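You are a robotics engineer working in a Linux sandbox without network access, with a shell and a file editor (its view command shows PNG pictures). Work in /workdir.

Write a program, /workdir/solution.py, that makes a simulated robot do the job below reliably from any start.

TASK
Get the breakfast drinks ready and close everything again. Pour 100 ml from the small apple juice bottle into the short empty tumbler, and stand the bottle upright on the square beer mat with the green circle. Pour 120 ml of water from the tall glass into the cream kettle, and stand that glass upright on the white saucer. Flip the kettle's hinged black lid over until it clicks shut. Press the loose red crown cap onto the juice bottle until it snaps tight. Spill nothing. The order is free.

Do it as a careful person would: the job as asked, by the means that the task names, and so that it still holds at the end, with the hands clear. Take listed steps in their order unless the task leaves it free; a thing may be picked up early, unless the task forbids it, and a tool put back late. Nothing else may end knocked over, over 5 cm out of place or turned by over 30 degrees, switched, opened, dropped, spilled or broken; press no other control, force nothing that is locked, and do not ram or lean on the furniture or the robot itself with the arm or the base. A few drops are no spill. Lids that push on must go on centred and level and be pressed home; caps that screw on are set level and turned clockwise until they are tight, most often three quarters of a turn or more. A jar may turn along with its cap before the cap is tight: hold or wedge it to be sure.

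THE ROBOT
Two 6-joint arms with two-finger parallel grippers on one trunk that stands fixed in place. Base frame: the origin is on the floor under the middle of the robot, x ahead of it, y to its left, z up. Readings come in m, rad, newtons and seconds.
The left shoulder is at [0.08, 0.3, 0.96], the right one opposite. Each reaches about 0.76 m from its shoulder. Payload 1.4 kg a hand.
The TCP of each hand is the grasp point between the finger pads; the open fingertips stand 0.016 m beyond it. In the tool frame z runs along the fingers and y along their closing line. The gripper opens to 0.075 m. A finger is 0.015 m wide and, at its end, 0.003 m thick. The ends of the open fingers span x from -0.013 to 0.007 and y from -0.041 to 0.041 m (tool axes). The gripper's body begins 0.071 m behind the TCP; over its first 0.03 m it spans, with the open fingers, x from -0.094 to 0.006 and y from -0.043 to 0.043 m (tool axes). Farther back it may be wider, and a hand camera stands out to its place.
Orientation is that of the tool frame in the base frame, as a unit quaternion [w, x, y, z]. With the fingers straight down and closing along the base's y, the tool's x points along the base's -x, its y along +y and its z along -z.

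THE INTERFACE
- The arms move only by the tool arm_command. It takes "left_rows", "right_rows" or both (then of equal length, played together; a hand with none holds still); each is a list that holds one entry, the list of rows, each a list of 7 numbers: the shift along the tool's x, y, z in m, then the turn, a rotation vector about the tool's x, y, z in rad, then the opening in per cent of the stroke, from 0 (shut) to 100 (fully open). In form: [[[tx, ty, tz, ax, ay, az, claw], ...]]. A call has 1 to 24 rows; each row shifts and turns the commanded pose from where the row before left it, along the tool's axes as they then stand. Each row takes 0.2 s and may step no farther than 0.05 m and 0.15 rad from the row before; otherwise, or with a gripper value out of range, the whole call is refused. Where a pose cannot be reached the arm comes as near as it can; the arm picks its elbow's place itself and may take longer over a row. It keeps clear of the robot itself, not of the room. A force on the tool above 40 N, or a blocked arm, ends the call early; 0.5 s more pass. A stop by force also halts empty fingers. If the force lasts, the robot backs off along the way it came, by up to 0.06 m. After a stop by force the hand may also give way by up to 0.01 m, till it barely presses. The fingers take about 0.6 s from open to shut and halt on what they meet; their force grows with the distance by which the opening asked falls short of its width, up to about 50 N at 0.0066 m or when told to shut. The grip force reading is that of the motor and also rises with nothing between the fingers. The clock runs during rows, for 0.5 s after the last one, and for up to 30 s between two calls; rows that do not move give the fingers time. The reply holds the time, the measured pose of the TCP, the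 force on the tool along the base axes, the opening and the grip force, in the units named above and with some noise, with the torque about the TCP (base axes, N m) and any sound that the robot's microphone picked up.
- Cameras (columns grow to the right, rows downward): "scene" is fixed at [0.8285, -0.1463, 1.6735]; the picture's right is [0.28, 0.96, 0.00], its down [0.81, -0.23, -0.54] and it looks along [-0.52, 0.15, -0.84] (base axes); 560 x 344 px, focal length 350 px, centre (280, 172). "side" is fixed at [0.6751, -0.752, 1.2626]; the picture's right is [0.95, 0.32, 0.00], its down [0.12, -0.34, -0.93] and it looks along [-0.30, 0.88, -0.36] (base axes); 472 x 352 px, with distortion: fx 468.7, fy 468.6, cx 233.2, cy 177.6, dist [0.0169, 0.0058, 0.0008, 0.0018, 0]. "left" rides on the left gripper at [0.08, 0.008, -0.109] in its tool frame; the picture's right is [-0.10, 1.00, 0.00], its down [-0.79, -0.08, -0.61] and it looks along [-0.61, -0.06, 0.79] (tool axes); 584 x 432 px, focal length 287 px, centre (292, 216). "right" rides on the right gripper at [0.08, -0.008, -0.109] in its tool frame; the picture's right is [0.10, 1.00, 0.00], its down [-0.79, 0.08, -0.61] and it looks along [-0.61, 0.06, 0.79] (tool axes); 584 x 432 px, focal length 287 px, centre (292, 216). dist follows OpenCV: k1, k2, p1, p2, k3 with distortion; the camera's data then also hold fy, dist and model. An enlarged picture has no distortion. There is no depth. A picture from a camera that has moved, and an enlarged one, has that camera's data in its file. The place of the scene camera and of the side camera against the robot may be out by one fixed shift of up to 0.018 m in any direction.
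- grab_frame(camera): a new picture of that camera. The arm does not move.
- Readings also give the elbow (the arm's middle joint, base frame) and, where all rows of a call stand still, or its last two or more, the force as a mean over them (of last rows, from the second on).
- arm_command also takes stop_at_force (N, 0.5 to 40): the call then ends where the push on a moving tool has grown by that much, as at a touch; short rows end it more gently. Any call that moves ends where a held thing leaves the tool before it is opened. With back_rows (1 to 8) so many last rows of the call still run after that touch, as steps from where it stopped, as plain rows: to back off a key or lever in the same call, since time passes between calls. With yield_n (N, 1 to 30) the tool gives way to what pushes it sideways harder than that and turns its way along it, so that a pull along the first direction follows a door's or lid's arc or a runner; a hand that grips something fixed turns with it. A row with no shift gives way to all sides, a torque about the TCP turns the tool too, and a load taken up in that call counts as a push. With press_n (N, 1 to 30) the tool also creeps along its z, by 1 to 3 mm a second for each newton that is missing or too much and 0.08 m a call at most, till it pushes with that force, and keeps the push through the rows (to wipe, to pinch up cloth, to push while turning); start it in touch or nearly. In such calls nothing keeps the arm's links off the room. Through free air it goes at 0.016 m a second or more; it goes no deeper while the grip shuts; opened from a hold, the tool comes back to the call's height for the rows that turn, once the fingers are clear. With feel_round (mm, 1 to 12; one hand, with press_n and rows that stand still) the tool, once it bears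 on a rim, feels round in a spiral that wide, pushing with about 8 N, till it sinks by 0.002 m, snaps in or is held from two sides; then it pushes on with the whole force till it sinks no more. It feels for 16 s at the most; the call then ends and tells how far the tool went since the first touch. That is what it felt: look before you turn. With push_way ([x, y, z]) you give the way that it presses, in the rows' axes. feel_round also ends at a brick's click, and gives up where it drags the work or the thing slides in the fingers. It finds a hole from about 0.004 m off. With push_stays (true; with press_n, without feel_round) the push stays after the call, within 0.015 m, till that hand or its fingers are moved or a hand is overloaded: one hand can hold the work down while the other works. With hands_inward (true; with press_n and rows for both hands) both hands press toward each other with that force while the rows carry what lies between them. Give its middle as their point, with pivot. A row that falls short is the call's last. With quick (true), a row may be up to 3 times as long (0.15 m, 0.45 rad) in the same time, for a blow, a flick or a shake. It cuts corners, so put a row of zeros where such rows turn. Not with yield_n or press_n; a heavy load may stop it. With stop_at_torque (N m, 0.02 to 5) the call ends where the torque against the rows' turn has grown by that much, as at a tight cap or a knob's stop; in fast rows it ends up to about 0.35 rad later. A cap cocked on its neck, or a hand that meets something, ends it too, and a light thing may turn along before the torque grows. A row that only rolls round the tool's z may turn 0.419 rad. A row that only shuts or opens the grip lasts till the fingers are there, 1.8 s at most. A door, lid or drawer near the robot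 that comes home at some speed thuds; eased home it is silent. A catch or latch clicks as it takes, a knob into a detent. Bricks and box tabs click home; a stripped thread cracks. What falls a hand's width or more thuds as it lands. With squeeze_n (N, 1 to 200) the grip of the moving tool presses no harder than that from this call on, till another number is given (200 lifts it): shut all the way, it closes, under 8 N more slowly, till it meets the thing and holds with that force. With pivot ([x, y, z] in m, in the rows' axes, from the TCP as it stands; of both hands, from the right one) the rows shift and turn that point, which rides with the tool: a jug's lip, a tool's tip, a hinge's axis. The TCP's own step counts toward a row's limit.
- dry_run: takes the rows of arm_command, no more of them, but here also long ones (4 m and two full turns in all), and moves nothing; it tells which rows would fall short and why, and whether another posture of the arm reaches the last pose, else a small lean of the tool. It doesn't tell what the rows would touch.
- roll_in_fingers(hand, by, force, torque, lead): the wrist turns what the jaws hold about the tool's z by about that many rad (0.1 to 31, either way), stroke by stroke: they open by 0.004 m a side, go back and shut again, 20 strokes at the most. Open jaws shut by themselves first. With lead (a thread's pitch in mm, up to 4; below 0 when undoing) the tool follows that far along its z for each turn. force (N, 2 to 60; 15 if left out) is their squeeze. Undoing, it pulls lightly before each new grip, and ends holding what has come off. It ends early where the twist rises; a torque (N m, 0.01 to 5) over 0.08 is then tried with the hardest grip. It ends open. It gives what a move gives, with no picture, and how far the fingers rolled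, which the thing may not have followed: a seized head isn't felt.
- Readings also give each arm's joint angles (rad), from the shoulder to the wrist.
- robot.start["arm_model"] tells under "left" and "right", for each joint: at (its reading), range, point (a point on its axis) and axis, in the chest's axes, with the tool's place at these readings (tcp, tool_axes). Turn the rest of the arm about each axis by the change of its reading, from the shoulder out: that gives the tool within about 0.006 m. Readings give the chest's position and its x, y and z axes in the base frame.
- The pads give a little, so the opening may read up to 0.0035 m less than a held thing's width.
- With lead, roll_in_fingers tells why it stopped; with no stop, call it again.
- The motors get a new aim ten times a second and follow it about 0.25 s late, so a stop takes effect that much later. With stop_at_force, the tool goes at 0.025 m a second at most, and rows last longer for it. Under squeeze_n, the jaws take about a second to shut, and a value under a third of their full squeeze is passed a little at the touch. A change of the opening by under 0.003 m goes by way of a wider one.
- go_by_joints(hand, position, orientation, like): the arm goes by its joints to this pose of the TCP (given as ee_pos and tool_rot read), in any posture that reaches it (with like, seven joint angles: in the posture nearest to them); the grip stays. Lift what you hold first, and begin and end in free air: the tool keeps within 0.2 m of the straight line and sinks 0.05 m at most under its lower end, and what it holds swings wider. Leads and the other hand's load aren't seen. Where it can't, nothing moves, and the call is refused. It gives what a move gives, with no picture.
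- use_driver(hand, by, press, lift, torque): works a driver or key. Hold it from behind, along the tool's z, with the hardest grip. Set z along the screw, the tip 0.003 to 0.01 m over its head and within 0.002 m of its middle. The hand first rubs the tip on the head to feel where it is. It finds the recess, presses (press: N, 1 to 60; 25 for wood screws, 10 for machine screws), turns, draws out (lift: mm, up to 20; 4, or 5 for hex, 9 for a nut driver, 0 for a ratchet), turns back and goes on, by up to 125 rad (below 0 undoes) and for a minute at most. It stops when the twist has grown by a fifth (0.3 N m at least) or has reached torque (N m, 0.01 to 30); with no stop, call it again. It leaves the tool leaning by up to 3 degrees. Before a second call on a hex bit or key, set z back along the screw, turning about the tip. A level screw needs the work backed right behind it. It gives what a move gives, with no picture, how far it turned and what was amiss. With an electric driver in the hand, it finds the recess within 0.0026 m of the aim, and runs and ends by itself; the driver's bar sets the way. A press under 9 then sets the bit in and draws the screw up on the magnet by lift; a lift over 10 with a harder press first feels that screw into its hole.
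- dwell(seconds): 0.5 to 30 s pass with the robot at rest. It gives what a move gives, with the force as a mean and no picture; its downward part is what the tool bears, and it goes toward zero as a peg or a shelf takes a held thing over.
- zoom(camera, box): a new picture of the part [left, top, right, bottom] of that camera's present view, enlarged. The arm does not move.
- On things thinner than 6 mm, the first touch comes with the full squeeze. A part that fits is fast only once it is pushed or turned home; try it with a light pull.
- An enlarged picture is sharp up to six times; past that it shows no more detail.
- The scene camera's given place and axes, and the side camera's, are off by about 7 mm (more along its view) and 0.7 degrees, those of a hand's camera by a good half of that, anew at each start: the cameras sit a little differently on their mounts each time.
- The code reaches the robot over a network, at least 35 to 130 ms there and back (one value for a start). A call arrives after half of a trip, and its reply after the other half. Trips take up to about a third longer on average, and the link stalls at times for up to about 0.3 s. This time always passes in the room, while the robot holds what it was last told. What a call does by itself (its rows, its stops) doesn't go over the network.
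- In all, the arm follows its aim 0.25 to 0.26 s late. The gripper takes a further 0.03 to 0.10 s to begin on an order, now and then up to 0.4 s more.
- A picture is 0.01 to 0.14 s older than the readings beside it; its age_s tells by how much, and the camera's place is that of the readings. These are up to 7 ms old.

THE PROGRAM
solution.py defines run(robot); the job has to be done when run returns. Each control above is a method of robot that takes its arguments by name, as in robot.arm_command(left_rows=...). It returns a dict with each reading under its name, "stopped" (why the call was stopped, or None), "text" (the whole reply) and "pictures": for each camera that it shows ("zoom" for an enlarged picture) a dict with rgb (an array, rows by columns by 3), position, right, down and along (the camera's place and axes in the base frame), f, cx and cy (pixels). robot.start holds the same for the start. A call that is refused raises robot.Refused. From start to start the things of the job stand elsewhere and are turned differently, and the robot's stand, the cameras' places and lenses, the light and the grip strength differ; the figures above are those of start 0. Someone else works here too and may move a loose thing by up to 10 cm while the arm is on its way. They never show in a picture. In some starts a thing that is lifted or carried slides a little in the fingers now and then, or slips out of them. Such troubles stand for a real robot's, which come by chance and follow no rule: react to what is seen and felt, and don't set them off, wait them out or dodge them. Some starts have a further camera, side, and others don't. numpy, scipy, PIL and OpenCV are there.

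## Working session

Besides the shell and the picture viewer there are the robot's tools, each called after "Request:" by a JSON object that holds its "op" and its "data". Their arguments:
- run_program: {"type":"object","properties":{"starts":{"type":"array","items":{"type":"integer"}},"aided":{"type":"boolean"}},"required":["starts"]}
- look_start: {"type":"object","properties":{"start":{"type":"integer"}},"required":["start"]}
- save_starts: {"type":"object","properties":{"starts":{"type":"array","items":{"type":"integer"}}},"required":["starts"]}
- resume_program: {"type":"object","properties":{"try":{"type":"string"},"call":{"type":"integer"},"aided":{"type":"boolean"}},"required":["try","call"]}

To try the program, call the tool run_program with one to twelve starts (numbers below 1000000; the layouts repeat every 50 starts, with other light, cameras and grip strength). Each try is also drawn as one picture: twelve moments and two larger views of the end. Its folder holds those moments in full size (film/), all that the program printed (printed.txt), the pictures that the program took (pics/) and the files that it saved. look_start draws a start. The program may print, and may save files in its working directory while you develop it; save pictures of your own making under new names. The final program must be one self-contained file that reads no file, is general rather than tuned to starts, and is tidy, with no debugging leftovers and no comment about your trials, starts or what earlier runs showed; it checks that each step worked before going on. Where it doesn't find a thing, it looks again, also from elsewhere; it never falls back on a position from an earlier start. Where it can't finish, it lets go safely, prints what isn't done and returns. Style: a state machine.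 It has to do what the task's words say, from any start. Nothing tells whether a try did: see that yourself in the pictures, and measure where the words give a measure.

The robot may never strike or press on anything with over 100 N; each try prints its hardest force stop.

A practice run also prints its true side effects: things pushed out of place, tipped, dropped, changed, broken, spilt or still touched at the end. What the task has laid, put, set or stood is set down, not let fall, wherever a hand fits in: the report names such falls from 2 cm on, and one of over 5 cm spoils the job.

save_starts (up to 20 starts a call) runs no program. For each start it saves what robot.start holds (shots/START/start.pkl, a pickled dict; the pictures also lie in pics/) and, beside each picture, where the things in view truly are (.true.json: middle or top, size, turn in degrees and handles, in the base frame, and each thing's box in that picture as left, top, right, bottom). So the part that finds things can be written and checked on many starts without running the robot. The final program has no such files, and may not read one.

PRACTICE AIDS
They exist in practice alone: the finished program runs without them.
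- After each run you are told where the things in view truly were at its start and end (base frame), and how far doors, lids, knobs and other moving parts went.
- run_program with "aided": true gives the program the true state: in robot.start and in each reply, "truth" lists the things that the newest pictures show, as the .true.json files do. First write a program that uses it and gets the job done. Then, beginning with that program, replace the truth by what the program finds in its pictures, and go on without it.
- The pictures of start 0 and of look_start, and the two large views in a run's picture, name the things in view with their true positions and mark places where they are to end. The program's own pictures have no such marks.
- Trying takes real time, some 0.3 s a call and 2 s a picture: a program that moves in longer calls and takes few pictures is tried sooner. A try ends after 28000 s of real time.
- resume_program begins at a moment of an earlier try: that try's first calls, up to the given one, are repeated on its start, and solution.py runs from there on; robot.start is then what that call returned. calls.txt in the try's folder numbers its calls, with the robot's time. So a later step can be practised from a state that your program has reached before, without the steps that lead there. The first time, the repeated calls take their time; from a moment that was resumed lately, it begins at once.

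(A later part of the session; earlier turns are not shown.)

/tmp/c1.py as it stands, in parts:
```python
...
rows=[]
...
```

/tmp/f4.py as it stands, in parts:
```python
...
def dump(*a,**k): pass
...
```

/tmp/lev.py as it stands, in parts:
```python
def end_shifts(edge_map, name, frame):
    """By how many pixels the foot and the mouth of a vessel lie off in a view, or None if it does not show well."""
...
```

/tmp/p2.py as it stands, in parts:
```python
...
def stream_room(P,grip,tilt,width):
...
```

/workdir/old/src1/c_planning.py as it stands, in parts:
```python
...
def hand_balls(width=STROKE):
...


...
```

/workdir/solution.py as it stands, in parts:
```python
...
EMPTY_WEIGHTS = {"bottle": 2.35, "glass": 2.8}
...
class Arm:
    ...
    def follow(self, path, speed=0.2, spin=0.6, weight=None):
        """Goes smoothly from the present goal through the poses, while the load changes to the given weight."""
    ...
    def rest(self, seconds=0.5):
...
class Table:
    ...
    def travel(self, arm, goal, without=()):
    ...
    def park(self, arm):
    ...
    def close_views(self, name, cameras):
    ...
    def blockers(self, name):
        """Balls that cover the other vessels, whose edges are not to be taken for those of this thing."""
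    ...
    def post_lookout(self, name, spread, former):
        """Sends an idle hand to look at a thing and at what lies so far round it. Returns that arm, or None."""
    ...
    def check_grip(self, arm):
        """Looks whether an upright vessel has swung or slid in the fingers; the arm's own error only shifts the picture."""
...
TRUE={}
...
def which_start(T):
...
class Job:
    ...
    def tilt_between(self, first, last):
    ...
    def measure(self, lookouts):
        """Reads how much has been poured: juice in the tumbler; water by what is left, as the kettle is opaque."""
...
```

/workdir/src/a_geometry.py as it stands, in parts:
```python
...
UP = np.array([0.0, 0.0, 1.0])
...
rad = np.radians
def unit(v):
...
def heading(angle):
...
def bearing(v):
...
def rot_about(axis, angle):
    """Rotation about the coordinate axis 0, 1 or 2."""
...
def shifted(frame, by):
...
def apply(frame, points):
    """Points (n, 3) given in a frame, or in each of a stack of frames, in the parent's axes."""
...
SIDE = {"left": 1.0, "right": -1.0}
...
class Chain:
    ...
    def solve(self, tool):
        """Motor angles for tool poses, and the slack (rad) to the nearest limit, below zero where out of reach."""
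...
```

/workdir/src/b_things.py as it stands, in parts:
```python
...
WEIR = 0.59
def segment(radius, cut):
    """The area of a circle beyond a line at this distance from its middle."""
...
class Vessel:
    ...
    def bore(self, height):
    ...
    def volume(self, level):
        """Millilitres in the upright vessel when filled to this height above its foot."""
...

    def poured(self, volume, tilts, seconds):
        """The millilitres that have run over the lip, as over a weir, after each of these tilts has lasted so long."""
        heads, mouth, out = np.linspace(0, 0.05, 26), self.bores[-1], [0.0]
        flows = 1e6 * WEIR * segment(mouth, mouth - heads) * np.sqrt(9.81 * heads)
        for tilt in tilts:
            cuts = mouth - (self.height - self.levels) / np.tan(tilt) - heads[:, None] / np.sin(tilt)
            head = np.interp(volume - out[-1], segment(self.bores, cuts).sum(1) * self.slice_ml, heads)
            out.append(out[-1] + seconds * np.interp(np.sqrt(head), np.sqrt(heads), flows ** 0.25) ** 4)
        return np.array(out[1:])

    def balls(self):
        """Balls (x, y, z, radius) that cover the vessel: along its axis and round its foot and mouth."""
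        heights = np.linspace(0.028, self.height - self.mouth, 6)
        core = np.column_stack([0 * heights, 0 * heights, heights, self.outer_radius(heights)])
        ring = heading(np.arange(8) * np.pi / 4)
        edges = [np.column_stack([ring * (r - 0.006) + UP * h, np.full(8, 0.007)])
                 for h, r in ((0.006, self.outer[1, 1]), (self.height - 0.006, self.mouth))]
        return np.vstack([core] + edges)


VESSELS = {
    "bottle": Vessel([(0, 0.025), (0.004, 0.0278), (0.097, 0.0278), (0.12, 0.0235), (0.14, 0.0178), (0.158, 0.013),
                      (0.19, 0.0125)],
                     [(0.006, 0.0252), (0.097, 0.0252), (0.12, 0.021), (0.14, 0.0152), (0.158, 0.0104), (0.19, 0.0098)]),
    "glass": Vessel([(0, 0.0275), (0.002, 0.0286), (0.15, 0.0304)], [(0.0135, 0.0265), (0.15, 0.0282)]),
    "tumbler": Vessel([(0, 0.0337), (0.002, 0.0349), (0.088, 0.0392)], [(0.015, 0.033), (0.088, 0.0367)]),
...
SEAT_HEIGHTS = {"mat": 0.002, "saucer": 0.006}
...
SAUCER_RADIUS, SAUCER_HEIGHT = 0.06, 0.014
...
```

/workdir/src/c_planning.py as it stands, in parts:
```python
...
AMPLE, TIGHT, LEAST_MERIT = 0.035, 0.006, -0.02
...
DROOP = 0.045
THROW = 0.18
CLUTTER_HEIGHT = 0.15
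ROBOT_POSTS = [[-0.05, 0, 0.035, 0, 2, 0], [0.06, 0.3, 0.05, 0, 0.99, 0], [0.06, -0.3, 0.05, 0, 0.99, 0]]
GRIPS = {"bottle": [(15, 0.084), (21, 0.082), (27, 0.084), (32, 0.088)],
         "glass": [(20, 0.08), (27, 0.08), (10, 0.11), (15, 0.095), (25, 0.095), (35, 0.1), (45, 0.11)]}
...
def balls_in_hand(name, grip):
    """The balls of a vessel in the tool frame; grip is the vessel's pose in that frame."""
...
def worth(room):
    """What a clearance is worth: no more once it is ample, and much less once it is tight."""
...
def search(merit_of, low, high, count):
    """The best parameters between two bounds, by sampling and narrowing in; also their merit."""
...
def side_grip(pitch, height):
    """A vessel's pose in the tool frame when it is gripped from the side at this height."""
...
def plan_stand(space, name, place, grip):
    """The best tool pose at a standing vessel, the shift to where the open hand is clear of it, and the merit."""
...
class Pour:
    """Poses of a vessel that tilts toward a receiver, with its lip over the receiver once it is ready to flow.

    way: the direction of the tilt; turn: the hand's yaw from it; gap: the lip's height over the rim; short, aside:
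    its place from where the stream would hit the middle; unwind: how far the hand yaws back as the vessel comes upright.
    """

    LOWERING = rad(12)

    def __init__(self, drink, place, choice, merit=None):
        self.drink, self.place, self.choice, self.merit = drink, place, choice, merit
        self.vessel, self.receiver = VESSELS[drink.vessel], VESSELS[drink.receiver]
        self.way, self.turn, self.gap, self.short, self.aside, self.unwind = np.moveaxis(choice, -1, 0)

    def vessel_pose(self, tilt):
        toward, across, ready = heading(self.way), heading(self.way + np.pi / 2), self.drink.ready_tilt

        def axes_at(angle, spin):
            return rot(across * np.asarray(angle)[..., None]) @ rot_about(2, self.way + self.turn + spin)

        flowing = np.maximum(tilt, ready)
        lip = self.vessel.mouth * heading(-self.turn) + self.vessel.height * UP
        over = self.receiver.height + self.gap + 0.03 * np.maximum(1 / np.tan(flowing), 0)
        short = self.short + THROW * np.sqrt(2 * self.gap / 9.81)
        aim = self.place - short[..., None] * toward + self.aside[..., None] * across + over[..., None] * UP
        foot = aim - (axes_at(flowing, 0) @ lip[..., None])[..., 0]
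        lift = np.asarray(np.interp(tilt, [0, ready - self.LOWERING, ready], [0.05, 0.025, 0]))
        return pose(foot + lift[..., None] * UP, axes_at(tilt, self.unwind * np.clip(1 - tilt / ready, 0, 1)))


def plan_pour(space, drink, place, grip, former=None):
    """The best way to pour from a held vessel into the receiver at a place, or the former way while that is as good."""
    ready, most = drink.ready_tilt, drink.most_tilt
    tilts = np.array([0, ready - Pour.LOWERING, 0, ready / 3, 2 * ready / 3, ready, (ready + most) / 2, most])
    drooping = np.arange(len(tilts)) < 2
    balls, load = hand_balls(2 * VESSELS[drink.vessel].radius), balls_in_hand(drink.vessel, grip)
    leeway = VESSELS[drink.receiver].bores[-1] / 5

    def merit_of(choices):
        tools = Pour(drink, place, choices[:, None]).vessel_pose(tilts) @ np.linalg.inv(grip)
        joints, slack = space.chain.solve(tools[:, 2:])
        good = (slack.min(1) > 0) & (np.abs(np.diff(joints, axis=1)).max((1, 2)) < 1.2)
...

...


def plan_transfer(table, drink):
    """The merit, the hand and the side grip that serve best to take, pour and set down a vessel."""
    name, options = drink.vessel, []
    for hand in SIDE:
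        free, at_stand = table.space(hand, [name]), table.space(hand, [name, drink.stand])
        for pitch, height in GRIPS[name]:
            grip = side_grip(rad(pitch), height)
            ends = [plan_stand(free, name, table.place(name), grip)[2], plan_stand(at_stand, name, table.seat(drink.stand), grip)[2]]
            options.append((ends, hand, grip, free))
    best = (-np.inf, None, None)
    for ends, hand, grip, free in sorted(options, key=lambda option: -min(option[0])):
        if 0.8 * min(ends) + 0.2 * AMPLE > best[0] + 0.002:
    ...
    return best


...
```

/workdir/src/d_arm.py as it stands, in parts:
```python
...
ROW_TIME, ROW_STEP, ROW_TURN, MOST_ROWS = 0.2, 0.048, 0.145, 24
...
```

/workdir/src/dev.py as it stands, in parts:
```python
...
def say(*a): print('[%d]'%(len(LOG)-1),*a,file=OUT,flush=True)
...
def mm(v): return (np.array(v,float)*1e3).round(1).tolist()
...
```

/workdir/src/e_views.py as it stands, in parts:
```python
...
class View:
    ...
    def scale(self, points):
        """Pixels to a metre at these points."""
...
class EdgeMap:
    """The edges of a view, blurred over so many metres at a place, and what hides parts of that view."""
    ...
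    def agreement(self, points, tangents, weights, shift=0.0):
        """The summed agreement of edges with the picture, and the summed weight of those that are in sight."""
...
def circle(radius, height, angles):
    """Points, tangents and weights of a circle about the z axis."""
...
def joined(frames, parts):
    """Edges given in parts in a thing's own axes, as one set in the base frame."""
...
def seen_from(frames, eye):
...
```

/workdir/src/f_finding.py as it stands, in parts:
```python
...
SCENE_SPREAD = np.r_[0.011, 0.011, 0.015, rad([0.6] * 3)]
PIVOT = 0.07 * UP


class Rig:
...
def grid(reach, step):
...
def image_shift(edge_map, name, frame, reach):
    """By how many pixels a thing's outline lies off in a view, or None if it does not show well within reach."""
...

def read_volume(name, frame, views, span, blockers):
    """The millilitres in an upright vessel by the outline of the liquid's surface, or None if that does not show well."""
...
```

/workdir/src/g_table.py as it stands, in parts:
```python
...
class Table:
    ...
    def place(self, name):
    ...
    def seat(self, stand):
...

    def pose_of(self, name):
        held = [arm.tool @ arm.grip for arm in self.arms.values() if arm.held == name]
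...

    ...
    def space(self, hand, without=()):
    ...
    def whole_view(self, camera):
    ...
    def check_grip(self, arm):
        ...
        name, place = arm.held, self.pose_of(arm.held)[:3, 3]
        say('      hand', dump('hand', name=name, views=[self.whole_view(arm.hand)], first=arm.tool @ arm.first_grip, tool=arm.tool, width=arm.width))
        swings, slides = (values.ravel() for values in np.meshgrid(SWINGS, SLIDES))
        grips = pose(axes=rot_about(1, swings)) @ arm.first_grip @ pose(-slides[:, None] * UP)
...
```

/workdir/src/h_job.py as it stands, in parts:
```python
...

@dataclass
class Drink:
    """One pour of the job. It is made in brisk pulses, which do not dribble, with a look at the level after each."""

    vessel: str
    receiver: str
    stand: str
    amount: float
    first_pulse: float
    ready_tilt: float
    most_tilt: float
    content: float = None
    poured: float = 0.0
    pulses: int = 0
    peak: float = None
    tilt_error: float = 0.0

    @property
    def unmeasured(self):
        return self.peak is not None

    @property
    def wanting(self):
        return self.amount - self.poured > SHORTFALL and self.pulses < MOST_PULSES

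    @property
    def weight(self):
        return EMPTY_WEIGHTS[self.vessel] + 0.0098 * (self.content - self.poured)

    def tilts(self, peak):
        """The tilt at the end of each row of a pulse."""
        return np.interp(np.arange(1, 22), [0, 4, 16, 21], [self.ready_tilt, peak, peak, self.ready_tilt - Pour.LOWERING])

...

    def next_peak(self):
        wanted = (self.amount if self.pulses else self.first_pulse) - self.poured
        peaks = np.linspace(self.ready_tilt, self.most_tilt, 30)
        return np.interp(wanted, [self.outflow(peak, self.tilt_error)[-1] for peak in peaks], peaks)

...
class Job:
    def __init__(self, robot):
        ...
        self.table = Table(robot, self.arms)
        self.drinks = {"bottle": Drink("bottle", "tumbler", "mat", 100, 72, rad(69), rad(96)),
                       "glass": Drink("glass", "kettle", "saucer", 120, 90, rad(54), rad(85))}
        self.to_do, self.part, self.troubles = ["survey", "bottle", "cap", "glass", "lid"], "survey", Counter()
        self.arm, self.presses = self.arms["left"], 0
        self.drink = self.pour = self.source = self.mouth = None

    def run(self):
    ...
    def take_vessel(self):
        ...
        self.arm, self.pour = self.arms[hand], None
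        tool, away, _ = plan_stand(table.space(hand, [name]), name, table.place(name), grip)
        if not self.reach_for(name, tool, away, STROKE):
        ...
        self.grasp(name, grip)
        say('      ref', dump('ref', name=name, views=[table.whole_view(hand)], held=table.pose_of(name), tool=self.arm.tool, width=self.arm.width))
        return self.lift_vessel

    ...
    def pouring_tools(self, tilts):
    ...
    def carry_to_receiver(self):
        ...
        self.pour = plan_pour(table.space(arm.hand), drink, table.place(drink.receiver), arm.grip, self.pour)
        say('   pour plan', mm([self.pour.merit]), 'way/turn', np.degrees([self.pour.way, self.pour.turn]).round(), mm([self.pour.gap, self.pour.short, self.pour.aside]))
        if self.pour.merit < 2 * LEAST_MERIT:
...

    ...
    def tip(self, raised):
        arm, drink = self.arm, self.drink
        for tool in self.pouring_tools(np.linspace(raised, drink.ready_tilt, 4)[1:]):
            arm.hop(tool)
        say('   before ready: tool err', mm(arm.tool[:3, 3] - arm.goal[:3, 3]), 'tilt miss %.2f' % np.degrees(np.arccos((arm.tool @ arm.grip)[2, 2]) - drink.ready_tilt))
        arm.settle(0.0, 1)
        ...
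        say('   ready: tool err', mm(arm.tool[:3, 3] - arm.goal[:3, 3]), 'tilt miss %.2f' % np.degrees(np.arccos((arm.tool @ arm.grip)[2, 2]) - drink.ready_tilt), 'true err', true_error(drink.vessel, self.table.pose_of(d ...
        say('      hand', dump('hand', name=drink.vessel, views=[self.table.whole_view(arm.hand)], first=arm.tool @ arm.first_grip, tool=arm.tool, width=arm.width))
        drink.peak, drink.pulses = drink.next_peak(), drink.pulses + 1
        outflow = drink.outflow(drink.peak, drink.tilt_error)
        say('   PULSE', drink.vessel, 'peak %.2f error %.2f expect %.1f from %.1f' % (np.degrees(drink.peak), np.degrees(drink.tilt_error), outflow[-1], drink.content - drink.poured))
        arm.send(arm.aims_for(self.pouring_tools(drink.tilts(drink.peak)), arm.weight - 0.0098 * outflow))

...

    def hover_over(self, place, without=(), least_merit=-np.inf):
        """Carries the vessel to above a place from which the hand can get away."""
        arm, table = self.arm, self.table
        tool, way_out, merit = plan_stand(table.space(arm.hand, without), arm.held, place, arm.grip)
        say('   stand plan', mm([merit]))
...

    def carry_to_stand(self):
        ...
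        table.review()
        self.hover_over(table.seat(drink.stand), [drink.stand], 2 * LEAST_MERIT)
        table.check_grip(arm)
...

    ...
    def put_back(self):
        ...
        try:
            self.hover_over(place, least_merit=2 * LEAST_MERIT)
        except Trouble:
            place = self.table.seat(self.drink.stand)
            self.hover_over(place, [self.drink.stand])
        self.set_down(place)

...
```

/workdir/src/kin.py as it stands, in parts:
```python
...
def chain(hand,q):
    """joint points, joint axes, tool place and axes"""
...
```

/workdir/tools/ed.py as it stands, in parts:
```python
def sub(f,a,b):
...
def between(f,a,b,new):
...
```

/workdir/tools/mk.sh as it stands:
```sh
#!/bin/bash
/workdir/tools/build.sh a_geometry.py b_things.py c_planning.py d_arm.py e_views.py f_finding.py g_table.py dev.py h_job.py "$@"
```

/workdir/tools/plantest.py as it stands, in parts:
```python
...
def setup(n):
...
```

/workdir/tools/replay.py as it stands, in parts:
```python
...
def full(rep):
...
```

```bash
cd /workdir && export OMP_NUM_THREADS=1; cp -r src old/src_020; cat > /tmp/e1.py <<'E'
exec(open('tools/ed.py').read())
B,C,F,G,H='src/b_things.py','src/c_planning.py','src/f_finding.py','src/g_table.py','src/h_job.py'
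between(B,'    def poured(self','    def balls(self)','''    def holds(self, tilt, head=0.0):
        """The millilitres in the vessel at a tilt while the surface stands so high over the lip."""
        cuts = self.bores[-1] - (self.height - self.levels) / np.tan(tilt) - head / np.sin(tilt)
        return segment(self.bores, cuts).sum(-1) * self.slice_ml

    def onset(self, volume):
        """The tilt at which so many millilitres begin to run out."""
        tilts = rad(np.arange(100, 30, -1.0))
        return np.interp(volume, self.holds(tilts[:, None]), tilts)

    def poured(self, volume, tilts, seconds):
        """The millilitres that have run over the lip, as over a weir, after each of these tilts has lasted so long."""
        heads, mouth, out = np.linspace(0, 0.05, 26), self.bores[-1], [0.0]
        flows = 1e6 * WEIR * segment(mouth, mouth - heads) * np.sqrt(9.81 * heads)
        for tilt in tilts:
            head = np.interp(volume - out[-1], self.holds(tilt, heads[:, None]), heads)
            out.append(out[-1] + seconds * np.interp(np.sqrt(head), np.sqrt(heads), flows ** 0.25) ** 4)
        return np.array(out[1:])

''')
sub(C,'THROW = 0.18\n','')
between(C,'    way: the direction of the tilt','    LOWERING','''    way: the direction of the tilt; turn: the hand's yaw from it; gap: the lip's height over the rim; aside: how far
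    the stream falls beside the middle; unwind: how far the hand yaws back as the vessel comes upright.
    """

''')
sub(C,'self.way, self.turn, self.gap, self.short, self.aside, self.unwind','self.way, self.turn, self.gap, self.aside, self.unwind')
sub(C,'short = self.short + THROW * np.sqrt(2 * self.gap / 9.81)','short = self.drink.throw * np.sqrt(2 * self.gap / 9.81)')
between(C,'def plan_pour(','def plan_transfer','''def stream_room(drink, grip, turns):
    """How far the hand keeps from the stream, for each of its turns from the direction of the tilt."""
    vessel = VESSELS[drink.vessel]
    balls, lips = hand_balls(2 * vessel.radius), vessel.mouth * heading(-turns) + vessel.height * UP
    axes = rot_about(1, drink.most_tilt - rad(8)) @ rot_about(2, turns)
    ahead, aside, above = np.moveaxis((apply(np.linalg.inv(grip), balls[:, :3]) - lips[:, None]) @ np.swapaxes(axes, 1, 2), -1, 0)
    distances = np.linalg.norm([np.minimum(ahead - 0.012, 0), aside, np.maximum(above, 0)], axis=0) - balls[:, 3]
    return distances.min(-1) - 0.45 * vessel.mouth


def plan_pour(space, drink, place, grip, former=None):
    """The best way to pour from a held vessel into the receiver at a place, or the former way while that is as good."""
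    ready, most = drink.ready_tilt, drink.most_tilt
    tilts = np.array([0, ready - Pour.LOWERING, 0, ready / 3, 2 * ready / 3, ready, (ready + most) / 2, most])
    drooping = np.arange(len(tilts)) < 2
    balls, load = hand_balls(2 * VESSELS[drink.vessel].radius), balls_in_hand(drink.vessel, grip)
    leeway = 0.8 * (VESSELS[drink.receiver].bores[-1] - 0.028)

    def merit_of(choices):
        tools = Pour(drink, place, choices[:, None]).vessel_pose(tilts) @ np.linalg.inv(grip)
        joints, slack = space.chain.solve(tools[:, 2:])
        good = (slack.min(1) > 0) & (np.abs(np.diff(joints, axis=1)).max((1, 2)) < 1.2)
        room = np.full(len(choices), -0.2)
        room[good] = (space.room(shifted(tools[good], -DROOP * drooping[:, None] * UP), balls, load) + 0.02 * drooping).min(1)
        _, turn, gap, aside, unwind = choices.T
        return (worth(np.minimum(room, 0.022)) + 0.017 + np.minimum(stream_room(drink, grip, turn) - 0.009, 0)
                - 0.12 * (gap - 0.02) - 0.15 * np.abs(aside) - 0.025 * np.abs(np.cos(turn))
                - 0.003 * np.abs(joints[:, -1, 4]) - 0.003 * np.abs(unwind))

    if former and merit_of(former.choice[None])[0] > min(former.merit - 0.002, 0.015):
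        return Pour(drink, place, former.choice, former.merit)
    return Pour(drink, place, *search(merit_of, [-np.pi, rad(-130), 0.015, -leeway, -0.8], [np.pi, rad(130), 0.18, leeway, 0.8], 4000))


''')
between(C,'    name, options = drink.vessel, []','    best = (-np.inf','''    name, options = drink.vessel, []
    places = [table.place(name), table.seat(drink.stand)]
    for hand in SIDE:
        free = table.space(hand, [name])
        for pitch, height in GRIPS[name]:
            grip = side_grip(rad(pitch), height)
            ends = [plan_stand(table.space(hand, [name] + table.under(place)), name, place, grip)[2] for place in places]
            options.append((ends, hand, grip, free))
''')
sub(G,'''    def pose_of(self, name):''','''    def under(self, place):
        """The stands that lie right under a place."""
        return [stand for stand in SEAT_HEIGHTS if np.linalg.norm((self.place(stand) - place)[:2]) < SAUCER_RADIUS]

    def pose_of(self, name):''')
sub(H,"plan_stand(table.space(hand, [name]), name, table.place(name), grip)","plan_stand(table.space(hand, [name] + table.under(table.place(name))), name, table.place(name), grip)")
sub(H,"def hover_over(self, place, without=(), least_merit=-np.inf):","def hover_over(self, place, least_merit=-np.inf):")
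sub(H,"plan_stand(table.space(arm.hand, without), arm.held","plan_stand(table.space(arm.hand, table.under(place)), arm.held")
sub(H,"self.hover_over(table.seat(drink.stand), [drink.stand], 2 * LEAST_MERIT)","self.hover_over(table.seat(drink.stand), 2 * LEAST_MERIT)")
sub(H,"self.hover_over(place, least_merit=2 * LEAST_MERIT)","self.hover_over(place, 2 * LEAST_MERIT)")
sub(H,"self.hover_over(place, [self.drink.stand])","self.hover_over(place)")
between(H,'@dataclass','    content: float','''@dataclass
class Drink:
    """One pour of the job. It is made in pulses, which do not dribble, with a look at the level after each.

    A pulse begins by run_up under the tilt at which the flow sets in, but at ready_tilt at least; it takes rising_rows to
    reach its peak and stays there for holding_rows. throw is the speed at which the stream leaves the lip.
    """

    vessel: str
    receiver: str
    stand: str
    amount: float
    first_pulse: float
    ready_tilt: float
    most_tilt: float
    run_up: float
    rising_rows: int
    holding_rows: int
    throw: float
''')
between(H,'    def tilts(self, peak):','    def next_peak','''    @property
    def start_tilt(self):
        return max(self.ready_tilt, VESSELS[self.vessel].onset(self.content - self.poured) - self.tilt_error - self.run_up)

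    def tilts(self, peak, step=1.0):
        """The tilt through a pulse, after each step of so many rows."""
        marks = np.cumsum([0, self.rising_rows, self.holding_rows, 5])
        return np.interp(np.arange(step, marks[-1] + step / 2, step), marks, [self.start_tilt, peak, peak, self.ready_tilt - Pour.LOWERING])

    def outflow(self, peak, error):
        """The millilitres that have run out at the end of each row of a pulse."""
        return VESSELS[self.vessel].poured(self.content - self.poured, self.tilts(peak, 0.25) + error, ROW_TIME / 4)[3::4]

''')
sub(H,"peaks = np.linspace(self.ready_tilt, self.most_tilt, 30)","peaks = np.linspace(self.start_tilt, self.most_tilt, 30)")
between(H,'        self.drinks = {"bottle"','        self.to_do, self.part','''        self.drinks = {
            "bottle": Drink("bottle", "tumbler", "mat", amount=100, first_pulse=72, ready_tilt=rad(69), most_tilt=rad(96),
                            run_up=rad(20), rising_rows=4, holding_rows=12, throw=0.18),
            "glass": Drink("glass", "kettle", "saucer", amount=120, first_pulse=90, ready_tilt=rad(54), most_tilt=rad(85),
                           run_up=rad(8), rising_rows=12, holding_rows=6, throw=0.08)}
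''')
sub(H,"mm([self.pour.gap, self.pour.short, self.pour.aside])","mm([self.pour.gap, self.pour.aside])")
sub(H,"for tool in self.pouring_tools(np.linspace(raised, drink.ready_tilt, 4)[1:]):","for tool in self.pouring_tools(np.linspace(raised, drink.start_tilt, round((drink.start_tilt - raised) / rad(4)) + 1)[1:]):")
s=open(H).read().replace("[2, 2]) - drink.ready_tilt)","[2, 2]) - drink.start_tilt)").replace("        say('      hand', dump('hand', name=drink.vessel, views=[self.table.whole_view(arm.hand)], first=arm.tool @ arm.first_grip, tool=arm.tool, width=arm.width))\n","").replace("        say('      ref', dump('ref', name=name, views=[table.whole_view(hand)], held=table.pose_of(name), tool=self.arm.tool, width=self.arm.width))\n","").replace("'peak %.2f error %.2f expect %.1f from %.1f' % (np.degrees(drink.peak),","'start %.1f peak %.2f error %.2f expect %.1f from %.1f' % (np.degrees(drink.start_tilt), np.degrees(drink.peak),"); open(H,'w').write(s)
sub(G,"        say('      hand', dump('hand', name=name, views=[self.whole_view(arm.hand)], first=arm.tool @ arm.first_grip, tool=arm.tool, width=arm.width))\n","")
s=open(F).read(); s=s[:s.index('def read_volume')]+'''def end_shifts(edge_map, name, frame):
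    """By how many pixels the foot and the mouth of a vessel lie off in a view, or None if it does not show well."""
    vessel, view = VESSELS[name], edge_map.view
    shift = image_shift(edge_map, name, frame, 0.01)
    if shift is None:
        return None
    near, all_round = bearing(seen_from(frame, view.camera[:3, 3])) + np.linspace(-1.4, 1.4, 32), np.arange(48) * np.pi / 24
    foot = joined(frame, [circle(radius, height, near) for height, radius in (vessel.outer[1], vessel.inner[0])])
    mouth = joined(frame, [circle(radius, vessel.height, all_round) for radius in (vessel.mouth, vessel.bores[-1])])
    steps = grid([0.005, 0.005], 0.0002)
    shifts, oddness = shift + view.scale(frame[:3, 3]) * steps, 4000 * (steps ** 2).sum(-1)
    return [shifts[(edge_map.agreement(*edges, shifts[:, None])[0] / len(edges[2]) - oddness).argmax()] for edges in (foot, mouth)]


def read_volume(name, frame, views, span, blockers):
    """The millilitres in an upright vessel by where the liquid's surface shows between foot and mouth, or None.

    Views from nearly straight above tell too little and are left out.
    """
    vessel = VESSELS[name]
    levels = np.arange(vessel.inner[0, 0] + 0.004, vessel.height - 0.012, 0.00025)
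    levels = levels[(vessel.volume(levels) > span[0]) & (vessel.volume(levels) < span[1])]
    ring, tangents, weights = circle(1, 0, np.arange(72) * np.pi / 36)
    points = apply(frame, levels[:, None] * UP)[:, None] + vessel.bore(levels)[:, None, None] * ring
    scores, seen = np.zeros((2, len(levels)))
    for view in [view for view in views if unit(view.camera[:3, 3] - frame[:3, 3])[2] < np.cos(LEAST_SLANT)]:
        edge_map = EdgeMap(view, frame[:3, 3], 0.0003, blockers)
        ends = end_shifts(edge_map, name, frame)
        if ends is not None:
            shifts = ends[0] + (ends[1] - ends[0]) * levels[:, None, None] / vessel.height
            scores, seen = (scores, seen) + np.array(edge_map.agreement(points, tangents, weights, shifts)) / len(ring)
    best = scores.argmax()
    rival = scores[np.abs(levels - levels[best]) > 0.004].max(initial=0)
    say('      level', name, dump('level', name=name, views=views, frame=frame, span=span, blockers=blockers), [v.name for v in views], '%.4f %.1f ml q %.2f seen %.2f rival %.2f' % (levels[best], vessel.volume(levels[best]), scores[best] / max(seen[best], 0.01), seen[best], rival / max(scores[best], 0.01)))
    if seen[best] > 0.5 and scores[best] > max(0.45 * seen[best], 1.2 * rival):
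        return float(vessel.volume(levels[best]))
    return None
'''
open(F,'w').write(s)
sub(F,"PIVOT = 0.07 * UP\n","PIVOT = 0.07 * UP\nLEAST_SLANT = rad(25)\n")
E
cat tools/ed.py; python3 /tmp/e1.py && cat > /tmp/t1.py <<'E'
__name__='x'
exec(open('/workdir/tools/plantest.py').read())
J,T=setup(0)
for name in GRIPS:
    d=J.drinks[name]
    for p,h in GRIPS[name]: print(name,p,h,(1e3*stream_room(d,side_grip(rad(p),h),rad(np.array([110,100,90,80,70,60,45.,-90])))).round())
for name,c in (('glass',193.5),('bottle',216.5)):
    d=J.drinks[name]; d.content=c
    for k in range(2):
        p=d.next_peak(); o=d.outflow(p,0); print(name,np.degrees([d.start_tilt,VESSELS[name].onset(c-d.poured),p]),o.round(),len(d.tilts(p))); d.poured+=o[-1]; d.pulses+=1
E
python3 /tmp/t1.py
```

```text
def sub(f,a,b):
    s=open('/workdir/src/'+f).read(); assert s.count(a)==1,(f,a,s.count(a)); open('/workdir/src/'+f,'w').write(s.replace(a,b))
def between(f,a,b,new):
    s=open('/workdir/src/'+f).read(); i=s.index(a); j=s.index(b,i) if b else len(s); open('/workdir/src/'+f,'w').write(s[:i]+new+s[j:])Traceback (most recent call last):
  File "/tmp/e1.py", line 3, in <module>
    between(B,'    def poured(self','    def balls(self)','''    def holds(self, tilt, head=0.0):
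    ~~~~~~~^^^^^^^^^^^^^^^^^^^^^^^^^^^^^^^^^^^^^^^^^^^^^^^^^^^^^^^^^^^^^^^^^^^^^^^^^^^^^^^^^^^^^^
            """The millilitres in the vessel at a tilt while the surface stands so high over the lip."""
            ^^^^^^^^^^^^^^^^^^^^^^^^^^^^^^^^^^^^^^^^^^^^^^^^^^^^^^^^^^^^^^^^^^^^^^^^^^^^^^^^^^^^^^^^^^^^
    ...<16 lines>...
    
    
    ''')
    ^^^^
  File "<string>", line 4, in between
FileNotFoundError: [Errno 2] No such file or directory: '/workdir/src/src/b_things.py'
Traceback (most recent call last):
  File "/tmp/t1.py", line 11, in <module>
    t=time.time(); T.check_grip(arm)
                   ~~~~~~~~~~~~^^^^^
  File "g_table", line 221, in check_grip
AttributeError: 'A' object has no attribute 'hand'
```

```bash
cd /workdir && export OMP_NUM_THREADS=1; sed -i "s#^B,C,F,G,H=.*#B,C,F,G,H='b_things.py','c_planning.py','f_finding.py','g_table.py','h_job.py'#; s#open(H)#open('src/'+H)#; s#open(H,'w')#open('src/'+H,'w')#; s#open(F)#open('src/'+F)#; s#open(F,'w')#open('src/'+F,'w')#" /tmp/e1.py; python3 /tmp/e1.py; cat > /tmp/t1.py <<'E'
__name__='x'
exec(open('/workdir/tools/plantest.py').read())
J,T=setup(0)
for name in GRIPS:
    d=J.drinks[name]
    for p,h in GRIPS[name]: print(name,p,h,(1e3*stream_room(d,side_grip(rad(p),h),rad(np.array([110,100,90,80,70,60,45.,-90])))).round())
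for name,c in (('glass',193.5),('bottle',216.5)):
    d=J.drinks[name]; d.content=c
    for k in range(2):
        p=d.next_peak(); o=d.outflow(p,0); print(name,np.degrees([d.start_tilt,VESSELS[name].onset(c-d.poured),p]),o.round(),len(d.tilts(p))); d.poured+=o[-1]; d.pulses+=1
E
python3 /tmp/t1.py
```

```text
bottle 15 0.084 [13. 20. 26. 31. 34. 37. 40. 26.]
bottle 21 0.082 [ 6. 11. 17. 21. 26. 29. 32. 17.]
bottle 27 0.084 [-3.  1.  6. 11. 15. 19. 22.  6.]
bottle 32 0.088 [-10.  -8.  -4.   0.   5.   9.  14.  -4.]
glass 20 0.08 [-14.  -6.   1.   8.  14.  20.  28.   1.]
glass 27 0.08 [-25. -17. -10.  -4.   3.   9.  17. -10.]
glass 10 0.11 [-5.  4. 11. 15. 19. 23. 27. 11.]
glass 15 0.095 [-7.  2.  9. 16. 22. 27. 35.  9.]
glass 25 0.095 [-22. -14.  -7.   0.   7.  13.  22.  -7.]
glass 35 0.1 [-28. -30. -24. -17. -10.  -3.   7. -24.]
glass 45 0.11 [-25. -31. -24. -29. -26. -19.  -9. -24.]
glass [54.08 62.08 77.8 ] [ 0.  0.  0.  0.  0.  1.  4.  9. 16. 26. 37. 50. 62. 70. 77. 82. 86. 90. 90. 90. 90. 90. 90.] 23
glass [65.91 73.91 80.22] [ 0.  0.  0.  0.  0.  0.  0.  0.  1.  4.  7. 12. 16. 20. 23. 26. 28. 30. 30. 30. 30. 30. 30.] 23
bottle [69.   77.56 87.  ] [ 0.  0.  2. 10. 20. 29. 36. 42. 48. 53. 57. 60. 64. 67. 69. 72. 72. 72. 72. 72. 72.] 21
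bottle [69.   83.82 88.13] [ 0.  0.  0.  2.  5.  8. 11. 14. 16. 18. 20. 22. 24. 25. 27. 28. 28. 28. 28. 28. 28.] 21
```

```bash
cd /workdir && export OMP_NUM_THREADS=1; cat > src/audit.py <<'E'


from dataclasses import replace
AUDITS={2:{'glass':0},6:{'bottle':0},0:{'glass':120},7:{'glass':120},16:{'glass':120},20:{'bottle':100},12:{'bottle':100},15:{'bottle':100},18:{'glass':120,'bottle':100},23:{'glass':120,'bottle':100}}
_order,_carry=Job.order_parts,Job.carry_to_stand
def order_parts(self):
    _order(self); plan=AUDITS[which_start(TRUE)]
    self.to_do=[p for p in self.to_do if p=='survey' or p in plan]
    for n,a in plan.items(): self.drinks[n].amount=a
    self.audited=set()
def carry_to_stand(self):
    arm,T,d=self.arm,self.table,self.drink
    if d.vessel in self.audited: return _carry(self)
    self.hover_over(T.seat(d.stand))
    T.check_grip(arm)
    if d.unmeasured: self.measure(2)
    if d.wanting and not d.unmeasured: return self.carry_to_receiver
    self.audited.add(d.vessel)
    T.close_views(d.receiver,['scene'])
    for name in {'bottle':['tumbler','bottle'],'glass':['glass']}[d.vessel]:
        former=[]; views=T.close_views(name,['scene'])
        try:
            for _ in range(2):
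                a=T.post_lookout(name,0,former)
                if a: views+=T.close_views(name,[a.hand]); T.park(a)
        except Trouble as t: say('ref trouble',t)
        say('FINAL',name,dump('final',name=name,views=views,frame=T.pose_of(name),blockers=T.blockers(name),content=d.content,poured=d.poured))
    self.pour=plan_pour(T.space(arm.hand),replace(d,most_tilt=rad(116),receiver='tumbler'),self.source,arm.grip)
    say('AUDIT',d.vessel,self.pour.merit,'content',d.content,'poured',d.poured); print('AUDIT',d.vessel,'content',d.content,'poured',d.poured)
    T.travel(arm,self.pouring_tools([0])[0])
    arm.follow(self.pouring_tools(np.linspace(0,rad(116),24)),speed=0.1,spin=0.3,weight=EMPTY_WEIGHTS[d.vessel]); arm.rest(12)
    T.close_views(d.vessel,['scene'])
    self.tilt_between(rad(116),0)
    return _carry(self)
Job.order_parts,Job.carry_to_stand=order_parts,carry_to_stand
E
tools/mk.sh audit.py && python3 -c "import ast;ast.parse(open('solution.py').read())"; (python3 tools/plantest.py 0 2 > /tmp/pa &  python3 tools/plantest.py 1 2 > /tmp/pb; wait); sort -n /tmp/pa /tmp/pb | cut -c1-200
```

```text
 0 | gr p15 30 21 27 t -90 g157 [33 30 42 32] | lr 48 [28 51] | br p21 25 30 24 t  90 g 66 [34 37 45 28] | cl p 0 31 26 [40 29 33] 34s
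 1 | gl p10 33 32 35 t -89 g 50 [38 42 45 36] | ll 36 [22 58] | br p21 25 31 25 t  88 g 62 [50 45 45 37] | cl p12 35 35 [40 37 34] 15s
 2 | bl p21 25 31 22 t  85 g 62 [49 39 38 29] | cl p 0 27 21 [37 29 33] | gr p10 34 32 34 t -90 g 54 [38 34 34 37] | ll 43 [24 35] 17s
 3 | bl p21 25 32 23 t  90 g 64 [32 36 36 28] | cl p 0  0 18 [13 13 28] | gr p10 34 20 31 t -91 g163 [49 23 23 35] | lr 47 [24 44] 34s
 4 | gl p10 33 30 35 t  90 g 52 [42 42 51 37] | lr 47 [29 52] | bl p21 25 31 25 t -89 g 63 [48 29 29 27] | cl p12 35 35 [40 39 34] 17s
 5 | gr p10 34 20 31 t -89 g149 [32 23 23 42] | lr 47 [25 58] | bl p21 25 32 25 t -90 g 66 [49 56 57 37] | cl p20 35 35 [40 38 33] 26s
 6 | bl p21 25 32 24 t -90 g 62 [47 22 22 47] | cl p12 28 35 [30 30 34] | gr p10 32 29 33 t -90 g 59 [35 45 31 43] | lr 45 [23 58] 18s
 7 | gr p10 34 20 31 t -91 g166 [45 35 32 42] | lr 47 [26 57] | bl p21 25 31 23 t  90 g 61 [43 22 22 43] | cl p12 30 35 [30 30 34] 25s
 8 | gr p10 33 33 33 t -90 g 54 [42 43 42 41] | ll 44 [24 58] | bl p21 25 33 24 t  90 g 67 [48 41 50 43] | cl p12 35 35 [37 31 34] 18s
 9 | gr p10 34 32 33 t  90 g 56 [49 32 51 49] | lr 30 [-2 58] | bl p21 25 32 25 t -88 g 64 [49 29 29 31] | cl p12 35 34 [40 36 34] 16s
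10 | gr p10 32 33 31 t  90 g 53 [48 33 44 37] | lr 32 [6 58] | br p21 25 30 25 t -89 g 64 [46 23 23 35] | cl p12 35 35 [40 38 34] 17s
11 | gl p10 33 32 33 t -90 g 53 [46 30 30 47] | lr 34 [14 58] | bl p21 25 32 23 t -90 g 63 [48 37 37 28] | cl p 0 23 15 [35 24 28] 17s
12 | bl p21 25 31 18 t -89 g 79 [44 32 37 39] | cl p 0 35 25 [40 29 33] | gl p10 34 30 35 t -90 g 50 [32 51 51 38] | lr 32 [7 58] 15s
13 | gr p10 34 33 33 t  90 g 56 [45 41 51 45] | lr 35 [13 58] | bl p21 25 32 19 t -89 g 63 [46 30 30 40] | cl p 0 35 25 [37 28 32] 16s
14 | gl p10 34 33 35 t -90 g 51 [33 38 51 36] | ll 38 [23 48] | br p21 25 30 25 t -90 g 64 [45 40 37 33] | cl p12 35 35 [40 30 34] 19s
15 | bl p21 24 32 23 t  91 g 64 [49 40 53 30] | cl p12 35 35 [35 38 34] | gr p10 34 33 32 t  90 g 53 [43 67 34 37] | lr 32 [9 58] 19s
16 | bl p21 25 33 22 t  90 g 63 [47 31 57 38] | cl p12 32 35 [40 35 34] | gr p10 30 20 33 t -90 g159 [37 33 41 42] | lr 47 [23 43] 33s
17 | gl p10 34 32 35 t -90 g 54 [33 33 48 35] | lr 35 [8 58] | bl p21 25 31 23 t -89 g 62 [47 66 45 31] | cl p12 35 35 [30 39 34] 17s
18 | bl p21 25 32 24 t -88 g 64 [25 25 25 53] | cl p 0 -5  3 [4 4 8] | gr p15 30 18 27 t  90 g165 [43 33 33 41] | lr 44 [26 57] 24s
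19 | gl p15 30 33 30 t -90 g 55 [34 35 35 34] | lr 37 [18 58] | br p15 20 30 22 t  90 g 62 [46 39 39 28] | cl p 0 35 26 [37 30 34] 16s
20 | gl p10 32 28 33 t  88 g 66 [32 24 24 36] | lr 48 [29 53] | bl p21 24 33 21 t  90 g 67 [52 34 35 30] | cl p12 35 35 [31 32 34] 21s
21 | gr p15 19 32 28 t  90 g 51 [39 20 51 43] | lr 32 [8 58] | bl p21 25 33 24 t  90 g 64 [46 46 55 26] | cl p12 35 35 [40 39 34] 23s
22 | gl p10 34 33 35 t -89 g 51 [40 31 50 36] | lr 33 [7 58] | bl p21 25 32 22 t  90 g 62 [46 29 29 32] | cl p12 35 35 [35 36 34] 20s
23 | gr p10 33 21 22 t -89 g160 [40 40 36 37] | lr 47 [25 54] | br p21 25 33 25 t  90 g 63 [26 34 34 46] | cl p12 35 35 [31 30 34] 31s
24 | gl p10 32 30 35 t -90 g 51 [45 35 48 42] | ll 44 [26 58] | br p21 23 30 25 t -89 g 64 [35 31 32 50] | cl p 0 35 25 [34 28 32] 17s
25 | gl p10 33 32 35 t -90 g 53 [30 35 36 36] | lr 35 [16 58] | br p21 23 31 25 t -90 g 67 [44 22 22 43] | cl p 0 35 25 [39 28 32] 17s
26 | bl p21 25 33 23 t -90 g 63 [32 37 37 30] | cl p 0 31 18 [35 27 29] | gr p20 12 16 20 t -77 g154 [27 30 33 28] | lr 48 [26 48] 27s
27 | gr p10 30 23 24 t -90 g155 [36 43 42 34] | lr 47 [26 58] | bl p21 25 32 22 t -90 g 67 [35 33 43 30] | cl p 0 34 22 [30 26 30] 29s
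28 | bl p21 25 32 23 t  90 g 69 [41 25 25 33] | cl p12 35 35 [34 32 34] | gl p10 34 32 35 t -88 g 50 [49 31 51 35] | lr 36 [21 58] 18s
29 | bl p21 16 32 23 t -87 g 60 [31 40 57 27] | cl p12 35 35 [33 33 34] | gr p20 21 16 17 t -79 g154 [42 35 36 36] | lr 48 [28 50] 25s
30 | gl p10 34 33 35 t -90 g 52 [38 31 51 41] | lr 36 [20 58] | bl p21 25 33 22 t -90 g 63 [43 37 37 26] | cl p12 35 35 [40 38 34] 19s
31 | bl p21 24 33 24 t -90 g 64 [38 47 49 46] | cl p12 34 35 [40 35 34] | gr p10 32 21 35 t -89 g157 [32 48 31 43] | lr 47 [25 45] 35s
32 | gl p10 34 28 35 t -87 g 46 [35 45 51 41] | lr 46 [27 57] | bl p21 25 33 23 t -89 g 64 [48 32 60 35] | cl p12 31 35 [32 32 34] 20s
33 | bl p21 25 32 23 t -89 g 62 [44 56 57 33] | cl p 0 31 16 [37 23 23] | gr p10 34 31 31 t  90 g 57 [33 61 49 41] | lr 37 [26 58] 17s
34 | bl p21 -12 31 23 t  87 g 61 [36 25 31 39] | cl p 0  1 16 [8 8 29] | gr p15 30 19 21 t -89 g162 [37 31 37 36] | lr 47 [22 45] 36s
```

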